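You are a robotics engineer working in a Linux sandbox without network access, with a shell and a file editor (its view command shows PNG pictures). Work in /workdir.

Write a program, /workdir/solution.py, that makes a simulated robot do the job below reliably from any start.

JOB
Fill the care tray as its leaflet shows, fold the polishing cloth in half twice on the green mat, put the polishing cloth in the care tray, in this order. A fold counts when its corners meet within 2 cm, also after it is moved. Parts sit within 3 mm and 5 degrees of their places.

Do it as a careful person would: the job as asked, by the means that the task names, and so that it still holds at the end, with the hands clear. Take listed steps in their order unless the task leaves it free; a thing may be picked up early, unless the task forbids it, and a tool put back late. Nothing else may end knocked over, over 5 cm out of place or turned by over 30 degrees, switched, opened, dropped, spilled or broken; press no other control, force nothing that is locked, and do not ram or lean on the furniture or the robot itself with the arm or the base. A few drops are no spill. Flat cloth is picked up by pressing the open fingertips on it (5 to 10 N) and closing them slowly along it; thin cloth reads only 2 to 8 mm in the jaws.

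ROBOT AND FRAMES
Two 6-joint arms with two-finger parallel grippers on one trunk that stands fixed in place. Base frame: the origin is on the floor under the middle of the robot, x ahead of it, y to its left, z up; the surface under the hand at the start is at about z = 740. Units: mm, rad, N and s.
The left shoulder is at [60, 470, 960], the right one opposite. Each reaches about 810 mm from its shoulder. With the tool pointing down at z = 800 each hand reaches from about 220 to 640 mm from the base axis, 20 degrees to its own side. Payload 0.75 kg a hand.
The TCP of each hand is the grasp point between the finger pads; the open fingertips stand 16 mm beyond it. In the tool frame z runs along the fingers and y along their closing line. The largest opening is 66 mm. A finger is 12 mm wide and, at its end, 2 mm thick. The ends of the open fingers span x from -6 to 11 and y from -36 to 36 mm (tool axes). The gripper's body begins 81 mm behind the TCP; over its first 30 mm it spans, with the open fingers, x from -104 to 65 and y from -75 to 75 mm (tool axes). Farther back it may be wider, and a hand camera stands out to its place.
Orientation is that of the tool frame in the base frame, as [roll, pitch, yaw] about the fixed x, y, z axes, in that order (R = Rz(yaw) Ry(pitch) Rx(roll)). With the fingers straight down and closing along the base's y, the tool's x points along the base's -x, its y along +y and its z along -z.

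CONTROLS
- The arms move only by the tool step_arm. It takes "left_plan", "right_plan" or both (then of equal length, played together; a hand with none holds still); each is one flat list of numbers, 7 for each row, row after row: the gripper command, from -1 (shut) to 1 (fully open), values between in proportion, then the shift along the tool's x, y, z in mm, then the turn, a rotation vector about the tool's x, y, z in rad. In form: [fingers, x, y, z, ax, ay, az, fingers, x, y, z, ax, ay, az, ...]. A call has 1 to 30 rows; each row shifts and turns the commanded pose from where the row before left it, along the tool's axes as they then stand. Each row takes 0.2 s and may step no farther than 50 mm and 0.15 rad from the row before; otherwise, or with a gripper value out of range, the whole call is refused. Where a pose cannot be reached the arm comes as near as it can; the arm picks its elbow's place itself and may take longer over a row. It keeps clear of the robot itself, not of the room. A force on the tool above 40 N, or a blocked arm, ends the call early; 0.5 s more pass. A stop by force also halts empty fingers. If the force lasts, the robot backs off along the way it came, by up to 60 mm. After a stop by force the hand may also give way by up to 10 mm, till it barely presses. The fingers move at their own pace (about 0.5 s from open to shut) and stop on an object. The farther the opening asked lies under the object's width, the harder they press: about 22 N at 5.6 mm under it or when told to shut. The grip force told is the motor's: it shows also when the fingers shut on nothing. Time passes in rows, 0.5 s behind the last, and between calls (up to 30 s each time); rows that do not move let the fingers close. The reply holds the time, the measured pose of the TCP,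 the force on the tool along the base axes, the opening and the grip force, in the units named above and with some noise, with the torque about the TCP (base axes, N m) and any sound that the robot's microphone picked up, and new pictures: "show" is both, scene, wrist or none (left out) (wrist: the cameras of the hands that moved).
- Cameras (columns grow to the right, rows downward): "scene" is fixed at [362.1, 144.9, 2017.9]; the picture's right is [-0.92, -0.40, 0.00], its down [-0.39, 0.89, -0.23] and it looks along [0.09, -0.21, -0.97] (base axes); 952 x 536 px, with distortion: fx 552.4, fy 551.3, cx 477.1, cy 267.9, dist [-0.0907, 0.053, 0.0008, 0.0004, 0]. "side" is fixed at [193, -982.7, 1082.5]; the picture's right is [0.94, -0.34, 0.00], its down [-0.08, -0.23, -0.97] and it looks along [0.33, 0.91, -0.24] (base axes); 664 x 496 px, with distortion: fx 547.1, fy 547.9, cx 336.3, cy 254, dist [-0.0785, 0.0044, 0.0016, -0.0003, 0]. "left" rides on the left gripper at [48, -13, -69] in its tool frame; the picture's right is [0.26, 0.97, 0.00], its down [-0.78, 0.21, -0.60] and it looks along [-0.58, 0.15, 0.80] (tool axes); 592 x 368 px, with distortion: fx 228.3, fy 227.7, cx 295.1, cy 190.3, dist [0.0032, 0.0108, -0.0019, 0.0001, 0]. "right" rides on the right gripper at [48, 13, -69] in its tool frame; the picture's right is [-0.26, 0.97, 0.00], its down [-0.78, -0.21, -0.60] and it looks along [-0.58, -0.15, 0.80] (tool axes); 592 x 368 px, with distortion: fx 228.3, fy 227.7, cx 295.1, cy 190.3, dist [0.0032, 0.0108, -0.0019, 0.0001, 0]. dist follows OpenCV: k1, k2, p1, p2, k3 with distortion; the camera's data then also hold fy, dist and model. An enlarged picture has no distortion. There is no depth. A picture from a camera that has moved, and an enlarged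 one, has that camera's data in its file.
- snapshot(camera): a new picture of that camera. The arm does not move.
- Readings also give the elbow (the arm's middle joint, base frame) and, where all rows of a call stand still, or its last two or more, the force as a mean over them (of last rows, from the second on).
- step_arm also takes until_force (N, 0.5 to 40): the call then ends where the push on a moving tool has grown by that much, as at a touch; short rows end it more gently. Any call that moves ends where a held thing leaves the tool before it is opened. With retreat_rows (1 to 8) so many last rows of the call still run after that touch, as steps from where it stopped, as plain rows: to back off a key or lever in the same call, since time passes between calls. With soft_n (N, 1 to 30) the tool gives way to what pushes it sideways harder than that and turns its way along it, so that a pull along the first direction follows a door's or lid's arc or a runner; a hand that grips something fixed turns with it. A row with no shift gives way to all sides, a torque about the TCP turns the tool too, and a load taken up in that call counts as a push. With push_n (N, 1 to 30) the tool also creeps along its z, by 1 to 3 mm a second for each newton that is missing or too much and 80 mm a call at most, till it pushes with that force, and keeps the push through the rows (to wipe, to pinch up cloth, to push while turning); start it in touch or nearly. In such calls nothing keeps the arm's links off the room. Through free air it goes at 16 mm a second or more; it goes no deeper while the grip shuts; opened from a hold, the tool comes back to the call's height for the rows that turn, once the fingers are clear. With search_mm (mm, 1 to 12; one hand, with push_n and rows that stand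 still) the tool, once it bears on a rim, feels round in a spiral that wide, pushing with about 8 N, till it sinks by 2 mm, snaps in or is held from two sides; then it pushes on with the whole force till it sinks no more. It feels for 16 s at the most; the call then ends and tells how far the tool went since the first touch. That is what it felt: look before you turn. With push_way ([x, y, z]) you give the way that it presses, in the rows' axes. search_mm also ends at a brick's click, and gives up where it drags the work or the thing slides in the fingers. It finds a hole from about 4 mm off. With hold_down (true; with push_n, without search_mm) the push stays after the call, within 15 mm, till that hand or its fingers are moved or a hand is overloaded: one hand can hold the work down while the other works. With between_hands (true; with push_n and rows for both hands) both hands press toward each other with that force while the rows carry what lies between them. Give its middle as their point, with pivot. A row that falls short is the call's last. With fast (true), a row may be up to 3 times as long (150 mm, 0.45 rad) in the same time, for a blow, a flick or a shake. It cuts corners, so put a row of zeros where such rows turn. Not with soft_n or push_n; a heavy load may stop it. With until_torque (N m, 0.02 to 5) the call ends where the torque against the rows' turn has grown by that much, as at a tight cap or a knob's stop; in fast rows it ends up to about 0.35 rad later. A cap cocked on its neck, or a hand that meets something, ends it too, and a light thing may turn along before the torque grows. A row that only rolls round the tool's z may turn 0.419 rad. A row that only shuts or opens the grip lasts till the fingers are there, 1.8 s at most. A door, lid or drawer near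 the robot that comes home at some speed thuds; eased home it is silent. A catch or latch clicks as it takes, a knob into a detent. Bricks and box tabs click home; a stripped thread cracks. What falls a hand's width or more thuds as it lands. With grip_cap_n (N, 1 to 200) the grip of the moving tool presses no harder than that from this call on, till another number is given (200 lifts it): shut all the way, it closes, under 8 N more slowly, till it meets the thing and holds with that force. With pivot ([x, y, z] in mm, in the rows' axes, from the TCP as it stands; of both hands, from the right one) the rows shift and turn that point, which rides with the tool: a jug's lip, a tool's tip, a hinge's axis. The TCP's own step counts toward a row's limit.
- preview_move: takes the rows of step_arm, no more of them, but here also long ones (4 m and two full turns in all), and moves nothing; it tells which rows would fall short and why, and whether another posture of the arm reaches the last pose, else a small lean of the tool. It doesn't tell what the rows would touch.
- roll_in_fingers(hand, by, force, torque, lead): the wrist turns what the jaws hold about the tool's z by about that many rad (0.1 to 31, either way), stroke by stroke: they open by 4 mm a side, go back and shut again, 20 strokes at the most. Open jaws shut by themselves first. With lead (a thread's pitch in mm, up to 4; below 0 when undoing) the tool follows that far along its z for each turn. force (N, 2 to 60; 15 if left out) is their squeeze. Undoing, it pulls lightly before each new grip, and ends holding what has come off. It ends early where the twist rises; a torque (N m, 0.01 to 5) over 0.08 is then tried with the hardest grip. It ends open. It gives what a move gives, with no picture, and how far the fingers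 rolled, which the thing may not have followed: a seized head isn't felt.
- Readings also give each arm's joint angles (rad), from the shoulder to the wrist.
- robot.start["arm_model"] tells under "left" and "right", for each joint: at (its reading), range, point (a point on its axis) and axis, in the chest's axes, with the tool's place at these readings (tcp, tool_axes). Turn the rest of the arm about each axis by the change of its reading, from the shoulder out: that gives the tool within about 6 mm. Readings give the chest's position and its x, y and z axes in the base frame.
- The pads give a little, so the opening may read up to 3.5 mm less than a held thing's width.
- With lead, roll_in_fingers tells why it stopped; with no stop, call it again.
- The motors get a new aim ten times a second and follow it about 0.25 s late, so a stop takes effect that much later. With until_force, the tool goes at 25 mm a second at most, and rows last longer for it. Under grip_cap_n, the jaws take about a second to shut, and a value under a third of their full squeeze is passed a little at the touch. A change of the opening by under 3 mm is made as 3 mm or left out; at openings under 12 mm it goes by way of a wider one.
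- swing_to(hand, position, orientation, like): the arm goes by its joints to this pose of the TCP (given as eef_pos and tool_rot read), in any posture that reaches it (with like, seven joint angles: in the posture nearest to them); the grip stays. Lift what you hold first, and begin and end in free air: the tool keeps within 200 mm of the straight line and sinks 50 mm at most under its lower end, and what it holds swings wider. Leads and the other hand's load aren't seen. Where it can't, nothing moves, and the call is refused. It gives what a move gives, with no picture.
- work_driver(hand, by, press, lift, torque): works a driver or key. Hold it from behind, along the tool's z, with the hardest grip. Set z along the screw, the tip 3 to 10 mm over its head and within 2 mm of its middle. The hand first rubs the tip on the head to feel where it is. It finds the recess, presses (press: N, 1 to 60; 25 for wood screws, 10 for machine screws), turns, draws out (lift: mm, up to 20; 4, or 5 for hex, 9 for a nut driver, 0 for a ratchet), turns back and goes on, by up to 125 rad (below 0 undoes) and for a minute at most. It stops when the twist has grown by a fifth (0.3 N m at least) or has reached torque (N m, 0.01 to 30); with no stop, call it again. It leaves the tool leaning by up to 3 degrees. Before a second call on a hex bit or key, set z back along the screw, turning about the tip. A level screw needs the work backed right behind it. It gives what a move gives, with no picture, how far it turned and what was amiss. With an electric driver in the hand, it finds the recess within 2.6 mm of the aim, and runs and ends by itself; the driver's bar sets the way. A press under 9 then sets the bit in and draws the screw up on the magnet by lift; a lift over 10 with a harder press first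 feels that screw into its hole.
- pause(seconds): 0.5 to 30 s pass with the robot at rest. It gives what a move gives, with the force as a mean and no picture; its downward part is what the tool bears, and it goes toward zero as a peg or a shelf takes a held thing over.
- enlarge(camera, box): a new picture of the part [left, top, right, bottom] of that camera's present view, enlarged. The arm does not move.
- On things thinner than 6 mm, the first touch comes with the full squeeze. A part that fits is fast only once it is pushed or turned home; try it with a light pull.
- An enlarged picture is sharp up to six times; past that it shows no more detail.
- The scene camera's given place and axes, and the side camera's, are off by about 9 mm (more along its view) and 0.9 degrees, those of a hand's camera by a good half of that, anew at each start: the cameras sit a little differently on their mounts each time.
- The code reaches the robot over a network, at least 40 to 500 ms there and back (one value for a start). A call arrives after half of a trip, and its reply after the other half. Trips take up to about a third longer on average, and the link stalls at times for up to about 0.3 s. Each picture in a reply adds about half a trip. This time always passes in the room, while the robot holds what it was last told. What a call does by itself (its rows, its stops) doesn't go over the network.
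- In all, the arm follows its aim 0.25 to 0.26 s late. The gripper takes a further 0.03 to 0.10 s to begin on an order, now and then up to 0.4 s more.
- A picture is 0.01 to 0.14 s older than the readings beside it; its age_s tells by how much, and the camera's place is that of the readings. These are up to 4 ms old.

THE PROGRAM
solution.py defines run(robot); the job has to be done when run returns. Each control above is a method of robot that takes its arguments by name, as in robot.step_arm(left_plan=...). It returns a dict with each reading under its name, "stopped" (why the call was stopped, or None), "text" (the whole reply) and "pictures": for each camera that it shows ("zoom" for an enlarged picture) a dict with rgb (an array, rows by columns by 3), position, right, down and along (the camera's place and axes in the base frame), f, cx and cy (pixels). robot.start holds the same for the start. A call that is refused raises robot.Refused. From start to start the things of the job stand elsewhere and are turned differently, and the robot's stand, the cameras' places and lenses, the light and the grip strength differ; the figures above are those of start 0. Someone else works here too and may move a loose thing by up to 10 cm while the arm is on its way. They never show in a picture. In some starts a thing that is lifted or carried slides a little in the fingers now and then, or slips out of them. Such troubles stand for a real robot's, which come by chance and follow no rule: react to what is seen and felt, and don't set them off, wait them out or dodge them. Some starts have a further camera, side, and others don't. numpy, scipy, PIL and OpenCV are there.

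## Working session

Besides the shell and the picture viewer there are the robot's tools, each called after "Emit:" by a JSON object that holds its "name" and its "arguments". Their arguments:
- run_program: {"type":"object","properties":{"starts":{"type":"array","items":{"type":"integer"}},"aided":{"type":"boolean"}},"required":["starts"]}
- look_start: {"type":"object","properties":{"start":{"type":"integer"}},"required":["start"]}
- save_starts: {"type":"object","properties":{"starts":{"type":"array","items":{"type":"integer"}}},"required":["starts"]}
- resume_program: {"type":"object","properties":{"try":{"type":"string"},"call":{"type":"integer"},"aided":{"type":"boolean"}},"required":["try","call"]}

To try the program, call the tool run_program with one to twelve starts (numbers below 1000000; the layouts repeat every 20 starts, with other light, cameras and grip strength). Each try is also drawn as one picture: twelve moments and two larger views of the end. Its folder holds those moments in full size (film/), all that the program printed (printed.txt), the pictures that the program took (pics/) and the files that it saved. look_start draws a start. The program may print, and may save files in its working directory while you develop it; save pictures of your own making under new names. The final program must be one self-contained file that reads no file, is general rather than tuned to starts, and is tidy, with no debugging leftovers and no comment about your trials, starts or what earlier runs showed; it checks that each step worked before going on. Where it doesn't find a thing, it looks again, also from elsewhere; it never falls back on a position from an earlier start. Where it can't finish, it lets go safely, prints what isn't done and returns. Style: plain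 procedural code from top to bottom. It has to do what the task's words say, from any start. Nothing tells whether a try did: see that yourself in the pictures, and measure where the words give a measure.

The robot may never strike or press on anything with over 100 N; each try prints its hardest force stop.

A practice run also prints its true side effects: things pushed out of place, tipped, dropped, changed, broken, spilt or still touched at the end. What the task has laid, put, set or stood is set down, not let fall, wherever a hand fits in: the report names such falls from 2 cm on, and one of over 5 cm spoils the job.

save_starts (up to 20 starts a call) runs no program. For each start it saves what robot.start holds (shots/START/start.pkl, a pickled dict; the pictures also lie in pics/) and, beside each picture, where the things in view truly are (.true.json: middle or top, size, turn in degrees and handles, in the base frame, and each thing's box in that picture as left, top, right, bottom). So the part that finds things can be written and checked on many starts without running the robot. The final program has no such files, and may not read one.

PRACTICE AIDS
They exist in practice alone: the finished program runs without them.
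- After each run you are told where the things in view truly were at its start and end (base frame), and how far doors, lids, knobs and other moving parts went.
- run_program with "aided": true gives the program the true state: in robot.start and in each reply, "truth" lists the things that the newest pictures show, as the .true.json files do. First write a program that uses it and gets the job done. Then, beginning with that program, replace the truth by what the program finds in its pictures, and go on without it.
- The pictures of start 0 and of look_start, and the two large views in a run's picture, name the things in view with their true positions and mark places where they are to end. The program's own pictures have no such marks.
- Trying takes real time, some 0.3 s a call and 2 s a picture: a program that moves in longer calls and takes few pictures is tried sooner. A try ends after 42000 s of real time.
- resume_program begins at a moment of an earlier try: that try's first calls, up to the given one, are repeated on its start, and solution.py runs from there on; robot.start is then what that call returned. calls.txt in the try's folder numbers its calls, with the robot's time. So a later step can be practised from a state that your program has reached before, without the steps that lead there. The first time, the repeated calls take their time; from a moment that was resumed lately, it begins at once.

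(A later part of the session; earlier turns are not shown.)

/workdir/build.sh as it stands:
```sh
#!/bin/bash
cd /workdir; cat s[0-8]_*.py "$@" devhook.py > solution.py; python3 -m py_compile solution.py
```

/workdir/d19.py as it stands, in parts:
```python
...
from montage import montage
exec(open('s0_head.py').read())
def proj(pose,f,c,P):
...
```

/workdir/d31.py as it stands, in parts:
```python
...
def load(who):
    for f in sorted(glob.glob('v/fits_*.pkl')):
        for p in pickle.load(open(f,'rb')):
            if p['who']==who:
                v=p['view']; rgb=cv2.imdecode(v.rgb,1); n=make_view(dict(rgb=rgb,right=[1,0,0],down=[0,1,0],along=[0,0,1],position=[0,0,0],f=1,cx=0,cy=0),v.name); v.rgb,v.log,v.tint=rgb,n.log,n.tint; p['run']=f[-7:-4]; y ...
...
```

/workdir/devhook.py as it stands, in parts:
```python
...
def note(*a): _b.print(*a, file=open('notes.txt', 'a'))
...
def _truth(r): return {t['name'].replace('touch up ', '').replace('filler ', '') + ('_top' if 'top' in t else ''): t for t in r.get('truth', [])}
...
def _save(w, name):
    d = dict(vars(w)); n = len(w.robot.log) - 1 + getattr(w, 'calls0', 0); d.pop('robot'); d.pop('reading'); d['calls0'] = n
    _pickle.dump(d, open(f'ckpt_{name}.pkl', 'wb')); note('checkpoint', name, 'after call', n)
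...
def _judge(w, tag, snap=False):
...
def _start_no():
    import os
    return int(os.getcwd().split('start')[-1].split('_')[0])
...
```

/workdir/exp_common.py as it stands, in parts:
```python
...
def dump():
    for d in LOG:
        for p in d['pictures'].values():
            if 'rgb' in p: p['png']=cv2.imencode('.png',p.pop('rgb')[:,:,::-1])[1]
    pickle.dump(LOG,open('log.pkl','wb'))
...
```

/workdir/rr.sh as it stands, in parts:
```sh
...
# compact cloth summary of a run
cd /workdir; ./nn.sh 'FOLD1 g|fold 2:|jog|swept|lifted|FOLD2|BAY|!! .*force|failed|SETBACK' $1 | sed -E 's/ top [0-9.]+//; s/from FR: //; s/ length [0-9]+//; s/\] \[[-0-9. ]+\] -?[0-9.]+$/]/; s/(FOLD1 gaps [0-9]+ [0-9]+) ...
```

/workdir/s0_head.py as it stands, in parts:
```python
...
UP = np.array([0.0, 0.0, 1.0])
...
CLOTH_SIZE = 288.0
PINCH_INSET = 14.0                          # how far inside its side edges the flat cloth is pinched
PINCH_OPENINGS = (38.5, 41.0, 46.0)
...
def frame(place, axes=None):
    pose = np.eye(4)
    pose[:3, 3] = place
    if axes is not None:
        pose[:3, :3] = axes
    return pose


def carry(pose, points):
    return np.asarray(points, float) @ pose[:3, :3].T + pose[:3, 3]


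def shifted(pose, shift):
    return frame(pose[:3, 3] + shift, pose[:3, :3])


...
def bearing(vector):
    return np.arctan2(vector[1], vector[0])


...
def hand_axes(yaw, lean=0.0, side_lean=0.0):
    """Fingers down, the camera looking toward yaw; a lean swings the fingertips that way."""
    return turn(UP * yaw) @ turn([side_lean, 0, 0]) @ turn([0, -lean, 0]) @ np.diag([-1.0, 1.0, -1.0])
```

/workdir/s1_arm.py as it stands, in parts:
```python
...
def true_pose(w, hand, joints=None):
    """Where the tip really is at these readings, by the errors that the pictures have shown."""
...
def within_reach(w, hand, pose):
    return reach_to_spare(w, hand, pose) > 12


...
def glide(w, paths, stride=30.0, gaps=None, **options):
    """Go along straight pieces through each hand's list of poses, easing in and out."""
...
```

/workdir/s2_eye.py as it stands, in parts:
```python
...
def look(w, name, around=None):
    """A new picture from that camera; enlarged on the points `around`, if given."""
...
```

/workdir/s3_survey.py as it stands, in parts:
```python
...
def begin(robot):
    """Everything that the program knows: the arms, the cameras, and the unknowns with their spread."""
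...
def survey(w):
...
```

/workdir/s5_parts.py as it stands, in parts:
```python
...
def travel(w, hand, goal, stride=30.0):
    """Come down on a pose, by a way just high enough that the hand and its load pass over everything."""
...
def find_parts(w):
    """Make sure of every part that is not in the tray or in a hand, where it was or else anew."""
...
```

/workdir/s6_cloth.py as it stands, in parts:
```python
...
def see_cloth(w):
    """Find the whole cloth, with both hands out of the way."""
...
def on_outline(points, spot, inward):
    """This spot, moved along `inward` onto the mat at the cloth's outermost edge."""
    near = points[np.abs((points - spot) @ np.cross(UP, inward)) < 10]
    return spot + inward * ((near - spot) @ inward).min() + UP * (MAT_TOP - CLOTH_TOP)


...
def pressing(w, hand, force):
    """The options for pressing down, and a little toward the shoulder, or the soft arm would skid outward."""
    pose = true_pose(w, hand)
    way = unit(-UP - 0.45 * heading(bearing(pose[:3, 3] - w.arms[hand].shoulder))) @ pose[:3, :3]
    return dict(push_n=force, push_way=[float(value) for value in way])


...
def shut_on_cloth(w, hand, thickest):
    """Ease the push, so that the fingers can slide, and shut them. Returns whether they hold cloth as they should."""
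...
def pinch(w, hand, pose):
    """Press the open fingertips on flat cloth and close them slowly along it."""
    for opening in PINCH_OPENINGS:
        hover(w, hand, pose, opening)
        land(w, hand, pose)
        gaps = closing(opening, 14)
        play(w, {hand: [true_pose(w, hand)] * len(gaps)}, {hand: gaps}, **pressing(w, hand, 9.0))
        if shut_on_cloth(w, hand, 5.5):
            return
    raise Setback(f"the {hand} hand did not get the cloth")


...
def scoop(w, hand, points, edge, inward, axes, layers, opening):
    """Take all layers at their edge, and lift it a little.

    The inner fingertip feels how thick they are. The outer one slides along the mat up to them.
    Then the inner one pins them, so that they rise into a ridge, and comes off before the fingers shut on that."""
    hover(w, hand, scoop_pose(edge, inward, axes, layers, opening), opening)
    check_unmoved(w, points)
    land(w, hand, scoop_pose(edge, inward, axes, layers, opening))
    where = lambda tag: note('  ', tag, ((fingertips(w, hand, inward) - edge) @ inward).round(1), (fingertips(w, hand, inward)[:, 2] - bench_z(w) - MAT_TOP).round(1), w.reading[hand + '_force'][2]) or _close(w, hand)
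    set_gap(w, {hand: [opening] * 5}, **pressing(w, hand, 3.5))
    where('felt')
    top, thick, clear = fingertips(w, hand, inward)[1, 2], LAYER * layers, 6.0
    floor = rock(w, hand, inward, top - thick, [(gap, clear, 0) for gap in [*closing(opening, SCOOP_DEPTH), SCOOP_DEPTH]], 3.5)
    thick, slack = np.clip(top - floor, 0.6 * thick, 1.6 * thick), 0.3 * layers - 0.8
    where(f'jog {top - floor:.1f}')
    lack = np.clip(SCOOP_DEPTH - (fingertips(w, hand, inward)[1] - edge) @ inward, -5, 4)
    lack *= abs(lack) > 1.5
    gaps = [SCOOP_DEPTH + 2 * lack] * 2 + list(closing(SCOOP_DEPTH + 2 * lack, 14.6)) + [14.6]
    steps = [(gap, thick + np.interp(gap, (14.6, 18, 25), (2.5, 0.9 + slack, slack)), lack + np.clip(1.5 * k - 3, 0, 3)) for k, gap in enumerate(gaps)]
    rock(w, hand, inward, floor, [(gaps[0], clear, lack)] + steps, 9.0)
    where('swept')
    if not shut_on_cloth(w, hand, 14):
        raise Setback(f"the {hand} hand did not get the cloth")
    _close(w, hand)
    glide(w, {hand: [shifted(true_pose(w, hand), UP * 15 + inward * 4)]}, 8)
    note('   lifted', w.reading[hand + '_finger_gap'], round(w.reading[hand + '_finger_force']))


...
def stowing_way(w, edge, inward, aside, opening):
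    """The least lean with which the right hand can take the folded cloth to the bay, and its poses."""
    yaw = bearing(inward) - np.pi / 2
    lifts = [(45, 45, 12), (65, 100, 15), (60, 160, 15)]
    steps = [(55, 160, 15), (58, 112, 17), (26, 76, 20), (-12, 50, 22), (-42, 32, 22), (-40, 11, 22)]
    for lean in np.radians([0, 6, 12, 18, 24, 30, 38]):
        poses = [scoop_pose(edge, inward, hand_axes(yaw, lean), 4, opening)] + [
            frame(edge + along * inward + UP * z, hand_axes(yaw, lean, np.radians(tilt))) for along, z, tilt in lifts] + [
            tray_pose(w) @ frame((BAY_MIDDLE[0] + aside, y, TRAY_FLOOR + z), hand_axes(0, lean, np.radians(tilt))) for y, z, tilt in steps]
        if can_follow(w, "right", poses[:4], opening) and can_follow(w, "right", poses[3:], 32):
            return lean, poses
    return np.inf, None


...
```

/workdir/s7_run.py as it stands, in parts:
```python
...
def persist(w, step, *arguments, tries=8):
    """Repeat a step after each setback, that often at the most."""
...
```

```bash
cd /workdir && head -14 runs/076_start125/notes.txt | cut -c1-160; grep -h " hang " runs/076*/notes.txt runs/082*/notes.txt | cut -c1-14 | tr '\n' ' '; tail -25 runs/077_start125/solution.py | head -1; grep -n "def run" -A16 runs/077_start125/solution.py | head -24; python3 - <<'EOF'
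import pickle
L=pickle.load(open('/workdir/runs/076_start125/log.pkl','rb'))
for i in range(52,70):
    n,kw,r=L[i]
    print(i,n,[k for k in kw if k not in('show',)],kw.get('push_n'),r.get('left_eef_pos'),r.get('right_eef_pos'),r.get('left_finger_gap'),r.get('right_finger_gap'))
EOF
```

```text
pull limit 71.5
checkpoint survey after call 50
   cloth [[-137, 147], [-141, -130], [146, -119], [152, 135]] area 776
   plan [44.8 10.   0. ] 36.0 [8, 8]
   plan [44.8 20.   0. ] 30.0 [8, 8]
   plan [44.8  0.   0. ] 36.0 [8, 8]
   plan [ 44.8 -10.    0. ] 42.0 [8, 16]
   land left [-2.3  2.5]
   land left [ 1.1 -0.2]
   !! 59 stopped in row 12 (left hand): the held thing left the tool; the commanded pose is now the measured one
   shut 2.3 23
   land right [-2.3 -1.9]
   !! 64 stopped in row 12 (right hand): the held thing left the tool; the commanded pose is now the measured one
   shut 2.1 23
   hang 246.8     hang 249.1     hang 246.0     hang 246.4     hang 245.0     hang 245.8     hang 242.8     hang 243.5     hang 247.6     hang 245.5     hang 244.8     hang 263.3     hang 262.5     hang 264.6     hang 263.0     hang 267.3     hang 259.6     hang 264.2     hang 262.1     hang 260.1  def _sidepic(w):
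1733:def run(robot):
1734-    w = _load(robot, '076_start125', 'survey')
1735-    for hand in HANDS: w.arms[hand].gap = 0.0
1736-    for hand in HANDS:
1737-        look(w, hand, carry(true_pose(w, hand), [(x, y, z) for x in (-40, 60) for y in (-70, 70) for z in (-15, 0)]))
1738-    _corners(w, 'pinched'); note(_state(w))
1739-    for up in (30, 40, 70):
1740-        glide(w, {hand: [shifted(true_pose(w, hand), UP * up)] for hand in HANDS}, 15)
1741-        for hand in HANDS:
1742-            look(w, hand, carry(true_pose(w, hand), [(x, y, z) for x in (-40, 60) for y in (-70, 70) for z in (-15, 0)]))
1743-        _corners(w, 'up'); note(_state(w))
1744-
1745-
1746-# ================================================================ development only
1747-import pickle as _pickle, time as _time, traceback as _tb
1748-np.set_printoptions(precision=2, suppress=True, linewidth=170)
1749-import builtins as _b
--
1767:def run(robot):
1768-    if getattr(robot, 'replaying', False) is True: return _run(robot)
1769-    lg = _Logger(robot); t = _time.process_time()
1770-    try: _run(lg)
1771-    except Exception: _tb.print_exc()
1772-    finally:
52 enlarge ['camera', 'box'] None None None None None
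53 step_arm ['left_plan'] None [426.8, 107.8, 775.5] [254.4, -579.3, 1005.5] 38.0 66.0
54 step_arm ['left_plan'] None [426.5, 106.5, 765.5] [254.3, -579.3, 1005.5] 38.0 66.0
55 step_arm ['left_plan', 'until_force'] None [429.1, 103.9, 762.0] [254.2, -579.3, 1005.5] 37.9 66.0
56 step_arm ['left_plan'] None [428.1, 105.1, 784.3] [254.3, -579.3, 1005.5] 38.0 66.0
57 step_arm ['left_plan'] None [423.2, 110.2, 765.2] [254.3, -579.3, 1005.5] 38.0 66.0
58 step_arm ['left_plan', 'until_force'] None [426.6, 107.3, 761.9] [254.3, -579.3, 1005.5] 37.9 66.0
59 step_arm ['left_plan', 'push_n', 'push_way'] 9.0 [424.3, 106.2, 762.0] [254.4, -579.3, 1005.5] 13.1 66.0
60 step_arm ['left_plan', 'push_n', 'push_way'] 1.0 [425.4, 106.1, 761.9] [254.4, -579.3, 1005.5] 2.3 66.0
61 step_arm ['right_plan'] None [425.3, 106.2, 762.0] [418.8, -119.5, 773.9] 2.3 38.0
62 step_arm ['right_plan'] None [425.3, 106.2, 762.0] [420.9, -117.5, 764.9] 2.3 38.0
63 step_arm ['right_plan', 'until_force'] None [425.4, 106.0, 762.2] [422.1, -117.0, 759.9] 2.3 37.8
64 step_arm ['right_plan', 'push_n', 'push_way'] 9.0 [425.5, 106.1, 762.2] [417.8, -116.2, 759.6] 2.3 12.5
65 step_arm ['right_plan', 'push_n', 'push_way'] 1.0 [425.5, 106.1, 762.2] [418.6, -115.4, 759.6] 2.3 2.1
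66 step_arm ['left_plan', 'right_plan'] None [470.7, 129.3, 917.7] [466.9, -119.9, 911.4] 2.3 2.1
67 enlarge ['camera', 'box'] None None None None None
68 step_arm ['left_plan', 'right_plan'] None [308.6, 135.9, 768.1] [316.1, -118.3, 771.0] 2.1 2.1
69 step_arm ['left_plan', 'right_plan'] None [309.1, 133.5, 762.7] [317.2, -117.6, 767.0] 2.1 2.1
```

```bash
cd /workdir && for d in runs/07[23456]_* runs/08[12]_*; do f=$d/notes.txt; [ -f $f ] && grep -q "FOLD1 gaps" $f && echo "${d#runs/} $(sed -n '1,/FOLD1 gaps/p' $f | tac | sed -n '1,/ cloth \[\[.* area 7/p' | tac | grep -E 'land|left the|weak|shut|FOLD1' | sed -E 's/!! [0-9]+ stopped in row ([0-9]+) \((.).*/LEFT\1/; s/land (.)[a-z]+/\1/; s/(FOLD1 gaps [0-9]+ [0-9]+).*/\1/' | tr '\n' ' ' | sed -E 's/ +/ /g; s/\[ /[/g')"; done | sed 's/_start/ /; s/FOLD1 gaps/=>/'
```

```text
072 0  LEFT10 shut 2.4 22 weak 2.7 3.3 shut 2.2 18 => 2 1 
072 1  shut 2.0 32 shut 2.0 32 => 2 3 
072 10  weak 2.8 4.3 shut 2.3 24 shut 2.1 22 => 3 2 
072 13  shut 2.4 33 shut 2.1 33 => 2 3 
072 15  weak 2.8 5.9 shut 2.5 25 shut 2.0 33 => 3 2 
072 16  weak 2.7 4.6 shut 2.4 22 shut 2.0 30 => 2 2 
072 17  LEFT8 shut 1.9 28 shut 1.9 28 => 2 2 
072 18  shut 2.3 33 shut 2.0 33 => 4 4 
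072 2  shut 2.3 32 weak 2.5 6.9 shut 2.1 26 => 2 3 
072 5  shut 2.1 24 LEFT11 shut 2.1 24 => 2 2 
072 8  weak 2.5 7.2 shut 2.2 25 LEFT8 shut 2.2 29 => 2 3 
072 9  shut 2.0 33 shut 2.0 34 => 2 2 
073 10  shut 2.3 25 weak 2.5 5.2 shut 2.1 27 landed [-8.1 41.5] [4.2 3.1] 1.8 LEFT14 weak 6.7 3.7 shut 4.6 34 landed [-8.5 41.5] [4. 2.9] 4.5 LEFT14 shut 3.0 32 landed [-9.8 40.3] [4.5 3.3] 1.3 LEFT14 shut 4.1 33 landed [-7.1 43.3] [3.9 3. ] 2.9 LEFT3 shut 3.0 33 => 7 10 
073 11  LEFT11 shut 2.4 20 LEFT11 shut 2.1 20 landed [-5.8 43.8] [3.5 2.9] 3.4 LEFT14 weak 6.3 4.2 shut 4.7 20 landed [-9. 41.4] [4.1 2.9] 1.6 LEFT14 shut 4.1 20 landed [-8.2 42.1] [3.6 2.7] 4.1 LEFT14 shut 4.2 20 landed [-8.9 41. ] [3.9 3. ] 1.7 shut 3.0 20 => 30 12 
073 16  shut 2.4 30 shut 2.0 30 landed [-8.6 41.7] [4.3 3.3] 0.6 weak 4.1 5.3 shut 3.4 20 landed [-6.7 42.9] [3.2 2.6] 4.3 LEFT14 shut 3.4 30 landed [-7.7 42.3] [4.6 3.5] 1.2 shut 3.7 30 landed [-5.5 44.1] [3.6 3. ] 4.1 shut 3.1 30 => 10 10 
073 17  shut 2.4 28 shut 1.9 28 landed [-10.8 39.4] [3.3 2.2] 3.9 LEFT14 weak 7.0 4.2 shut 5.0 28 landed [-6.9 43.2] [3.4 2.5] 3.9 shut 3.4 27 landed [-7.8 41.4] [4.2 3. ] 3.5 LEFT12 shut 8.4 28 landed [-7.6 42.3] [3.8 3. ] 4.3 LEFT14 shut 2.9 28 => 6 13 
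073 2  shut 2.3 32 shut 2.1 32 landed [-7.1 43.3] [3.9 3.3] 3.8 weak 6.5 4.8 shut 4.6 32 landed [-7. 42.3] [3.6 2.7] 4.5 shut 3.4 32 landed [-6.2 44. ] [4.9 4.2] 4.5 LEFT14 shut 3.8 11 landed [-9.7 40.5] [4.5 3.5] 4.6 LEFT14 shut 8.4 12 => 7 17 
073 3  shut 2.1 20 shut 2.3 21 landed [-7.8 42.2] [3.1 2.4] 4.3 shut 4.8 20 landed [-8.2 41.3] [3.3 2.3] 5.1 LEFT14 shut 3.7 20 landed [-9.1 40.8] [3.6 2.4] 3.7 LEFT14 shut 2.5 19 landed [-8.1 42.5] [4.1 3.2] 2.4 LEFT14 shut 3.0 20 => 7 28 
073 5  shut 2.4 24 shut 2.1 24 landed [-9.1 40.5] [4. 2.7] 1.6 LEFT14 weak 5.8 3.9 shut 3.4 24 landed [-8.3 41.9] [4.1 3.1] 3.3 shut 5.8 24 landed [-8.9 41.2] [4.1 3.1] 3.5 LEFT14 shut 3.1 24 landed [-7.2 43. ] [3.6 2.9] 2.4 LEFT14 weak 4.3 4.9 shut 3.1 16 => 13 15 
073 6  shut 2.0 33 shut 2.0 33 landed [-7.8 41.7] [3.4 2.6] 3.7 shut 6.6 10 landed [-7.4 43. ] [3.1 2.5] 1.3 LEFT14 shut 3.0 32 landed [-7.8 42.4] [4.2 3.3] 1.5 weak 4.8 4.0 shut 3.2 33 landed [-7.6 42.1] [3.8 3. ] 4.2 LEFT3 shut 2.6 32 => 5 5 
073 7  LEFT11 shut 2.0 31 shut 2.0 31 landed [-7.4 42.4] [3.6 2.6] 4.1 weak 6.4 6.1 shut 4.8 31 landed [-6.4 43.4] [3.5 2.9] 3.8 shut 3.4 31 landed [-8.7 41.1] [5.1 4.1] 2.4 shut 2.5 31 landed [-8.7 41.4] [4.6 3.5] 2.5 shut 2.5 31 => 9 19 
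073 9  shut 2.3 33 shut 2.0 33 landed [-5.9 44.4] [2.6 2.3] 4.0 shut 3.9 33 landed [-7. 43.3] [3.1 2.4] 5.2 LEFT3 shut 2.7 33 landed [-11. 39.3] [4.6 3.2] 1.9 weak 5.1 5.4 shut 6.2 6 landed [-8.8 41. ] [4.4 3.3] 2.9 shut 3.9 33 => 9 5 
074 105  weak 2.6 5.3 shut 2.2 26 shut 1.9 33 => 23 4 
075 100  l [-1.1 -1.2] shut 2.1 33 r [-1.9 -5.2] r [1. 2.] shut 2.1 33 => 4 2 
075 101  l [-0.9 1.8] shut 2.1 33 r [-1.1 -1.9] LEFT12 weak 2.4 4.9 shut 2.1 27 => 2 3 
075 102  l [-1.1 -0.2] shut 2.3 33 r [-0.6 -1.8] shut 2.1 33 => 3 4 
075 103  l [-0.8 1.2] weak 2.9 3.2 shut 2.3 18 r [-1.3 -0.1] weak 2.7 2.4 shut 2.2 19 => 2 2 
075 106  l [-1.9 2. ] shut 2.1 26 r [-1.7 -2.4] r [0.5 2.2] shut 2.1 26 => 2 5 
075 107  l [-0.7 0.8] shut 2.1 33 r [-2.7 -3.2] r [1.9 4.2] r [0.3 0.9] LEFT12 shut 1.8 33 => 3 2 
075 108  l [-2.2 2.1] shut 1.9 33 r [2.6 -1.5] shut 2.1 33 => 2 2 
075 109  l [-2.5 2.3] l [0.2 -0.7] shut 2.2 33 r [-1.4 -2.8] r [0.5 2.1] LEFT12 shut 1.9 33 => 2 4 
075 110  l [-2.9 3.8] l [1. -3.1] l [1.1 0.5] shut 2.3 30 r [-1.1 -4.6] r [1.9 2.9] r [-2. -0.] shut 2.2 30 => 2 2 
075 111  l [-2.6 0.8] shut 1.9 33 r [-0.8 -3.3] r [2.4 2.2] LEFT10 shut 2.2 33 => 2 2 
075 113  l [-1.1 2. ] shut 1.9 33 r [-1.8 -1.8] shut 1.9 33 => 2 3 
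075 115  l [-1. 0.3] shut 2.3 33 r [-0.2 0.7] LEFT12 weak 2.9 4.0 shut 2.0 26 => 2 3 
076 120  l [-0.1 2.4] l [0.4 -1.9] LEFT12 shut 1.9 28 r [1.2 -4.5] r [-0.5 2. ] shut 1.9 28 => 4 2 
076 121  l [-0.7 2.4] l [1.8 -2.8] l [-1.6 2.8] l [1.1 -2.1] shut 2.4 27 r [-0.6 -3.7] r [0.2 3.2] r [0.1 -1.9] shut 2.0 27 => 2 2 
076 122  l [-1.8 0.6] shut 2.5 27 r [-0.4 -1. ] shut 2.2 27 => 1 2 
076 123  l [-1.2 1.8] LEFT12 shut 2.1 33 r [-0.9 -3.2] r [1.3 1.4] shut 2.1 33 => 2 4 
076 125  l [-2.3 2.5] l [1.1 -0.2] LEFT12 shut 2.3 23 r [-2.3 -1.9] LEFT12 shut 2.1 23 => 23 5 
076 126  l [-2. 3.2] l [1.7 -1.9] weak 2.8 4.7 shut 2.5 24 r [-1.9 -0.5] weak 2.8 2.7 shut 2.2 24 => 5 5 
076 127  l [-1.3 1.5] shut 2.2 33 r [-3.4 -2.4] r [1.6 3.7] r [-1.3 -1.8] shut 1.9 33 => 2 2 
076 129  l [-0.6 0.4] shut 1.9 33 r [-2. -1.] LEFT3 shut 1.9 33 => 2 2 
076 130  l [-0.7 1.6] shut 1.9 33 r [-3.1 -2.4] r [0.3 1.6] shut 1.9 33 => 2 2 
076 133  l [-2.2 3.1] l [1. 1.] shut 2.3 31 r [-0.6 0.2] shut 2.1 31 => 3 2 
076 136  l [-2.6 1.5] shut 2.2 29 r [-0.9 -0.7] shut 2.2 29 => 2 2 
081 145  l [-1.6 2.7] l [1.6 -1.3] shut 2.4 21 r [1.5 0.3] LEFT1 shut 2.4 21 => 2 2 
082 161  l [-0.7 0.5] shut 2.3 21 r [0.3 -3. ] r [-1. -0.9] weak 3.1 2.8 shut 2.6 14 => 2 3 
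082 163  l [-0.5 0. ] shut 2.3 30 r [-1.5 -3.2] r [1.7 2.3] r [-0.7 -0.6] shut 2.3 30 => 3 4 
082 167  l [-0.8 -0.3] LEFT12 shut 2.2 33 r [-1.9 -2.8] r [2.6 0.2] shut 2.2 33 => 3 2 
082 168  l [0.6 2.9] l [-0.4 -2. ] LEFT12 weak 2.6 6.6 shut 2.3 25 r [-1.4 -2.8] r [1.3 2.9] r [-0.7 -1.7] LEFT11 shut 2.1 33 => 3 2 
082 170  l [0. 0.6] LEFT12 shut 2.4 21 r [-1.1 -2.9] r [2.3 2.1] shut 2.3 21 => 2 2 
082 171  l [0.6 -0.4] shut 2.0 33 r [-0.8 -4.9] r [0.3 1.8] LEFT12 weak 2.6 7.2 shut 2.3 27 => 8 24 
082 173  l [-0.5 1.6] shut 2.0 33 r [1.2 -1. ] shut 2.0 33 => 2 3 
082 175  l [-1.8 -0.2] shut 2.4 27 r [-0.6 -3.5] r [1. 1.8] shut 2.2 28 => 2 2 
082 179  l [-0.9 1.2] LEFT12 shut 2.2 33 r [-1.7 -2.1] shut 2.4 18 => 6 3 
```

```bash
cd /workdir && cp s6_cloth.py old_s6_084.txt && python3 - <<'EOF'
import re
s=open('s0_head.py').read(); s=s.replace("PINCH_INSET = 14.0 ","PINCH_INSET = 22.0 "); open('s0_head.py','w').write(s)
s=open('s6_cloth.py').read()
s=s.replace("steps = [(55, 160, 15), (58, 112, 17), (26, 76, 20), (-12, 50, 22), (-42, 32, 22), (-40, 11, 22)]","steps = [(55, 160, 15), (58, 112, 17), (26, 80, 20), (-12, 56, 22), (-46, 38, 22)]")
s=s.replace("if not shut_on_cloth(w, hand, 14):","if not shut_on_cloth(w, hand, 3 + 2.75 * layers):")
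s=s.replace("""        if shut_on_cloth(w, hand, 5.5):
            return
""","""        if shut_on_cloth(w, hand, 5.5):
            _ridge(w, hand)
            return
""")
open('s6_cloth.py','w').write(s)
open('devhook.py','a').write('''
_RIDGES = []
def _ridge(w, hand):
    v = look(w, hand, carry(true_pose(w, hand), [(x, y, 0) for x in (-10, 35) for y in (-30, 30)]))
    _RIDGES.append((hand, true_pose(w, hand), v.pose, v.focal, v.centre, cv2.imencode('.png', v.rgb)[1], np.packbits(v.hidden), w.casts[hand])); _pickle.dump(_RIDGES, open('ridges.pkl', 'wb'))
''')
EOF
cat > q17.py <<'EOF'
def smooth(w, variant):
    corners, points = see_cloth(w)
    edge, inward = w.lower_edge; far = np.cross(inward, UP); hand = 'right'
    corner = on_outline(points, edge + 45 * inward, -far); corner = corner - 45 * inward
    at = lambda x, y, z: corner + far * x + inward * y + UP * z
    way = {0: [(-34, 20, 30), (-34, 20, 6.5), (-22, 20, 6.5), (-22, 20, 35)], 1: [(-34, 20, 30), (-34, 20, 4), (-22, 20, 4), (-22, 20, 35)],
           2: [(-118, 20, 30), (-112, 20, 12), (6, 14, 11), (10, 14, 35)]}[variant]
    for lean in np.radians([0, 6, 12, 18, 24, 30, 38]):
        poses = [frame(at(*p), hand_axes(bearing(inward) - np.pi / 2, lean)) for p in way]
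        if all(within_reach(w, hand, p) for p in poses): break
    w.arms[hand].gap = 0.0 if variant < 2 else 14.0
    say = lambda tag: note('  ', tag, ((true_pose(w, hand)[:3, 3] - corner) @ np.array([far, inward, UP]).T).round(1))
    travel(w, hand, poses[0])
    if variant == 1:
        glide(w, {hand: [shifted(poses[1], UP * 8)]}, 5); glide(w, {hand: [shifted(poses[1], -UP * 6)]}, 3, until_force=3); say('down')
        glide(w, {hand: [shifted(true_pose(w, hand), far * 12)]}, 3, **pressing(w, hand, 2.0))
    else:
        glide(w, {hand: poses[1:2]}, 4); say('down')
        glide(w, {hand: poses[2:3]}, 3 if variant == 0 else 8)
    say('drawn')
    glide(w, {hand: [shifted(true_pose(w, hand), UP * 30)]}, 8)
def run(robot):
    w = begin(robot); m = _truth(robot.start).get('green mat_top'); w.true_mat = m['top'] if m else None
    survey(w); find_parts(w); _save(w, 'survey')
    persist(w, change_cloth, fold_first, "flat", "folded once"); _save(w, 'fold1')
    persist(w, change_cloth, fold_second, "folded once", "folded twice"); _save(w, 'fold2')
    v = _start_no() % 3; smooth(w, v); see_cloth(w); _judge(w, f'FOLD2 smooth{v}'); _save(w, 'smooth')
    persist(w, change_cloth, stow_cloth, "folded twice", "in the tray")
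EOF
./build.sh q17.py
```

```text
(no output)
```

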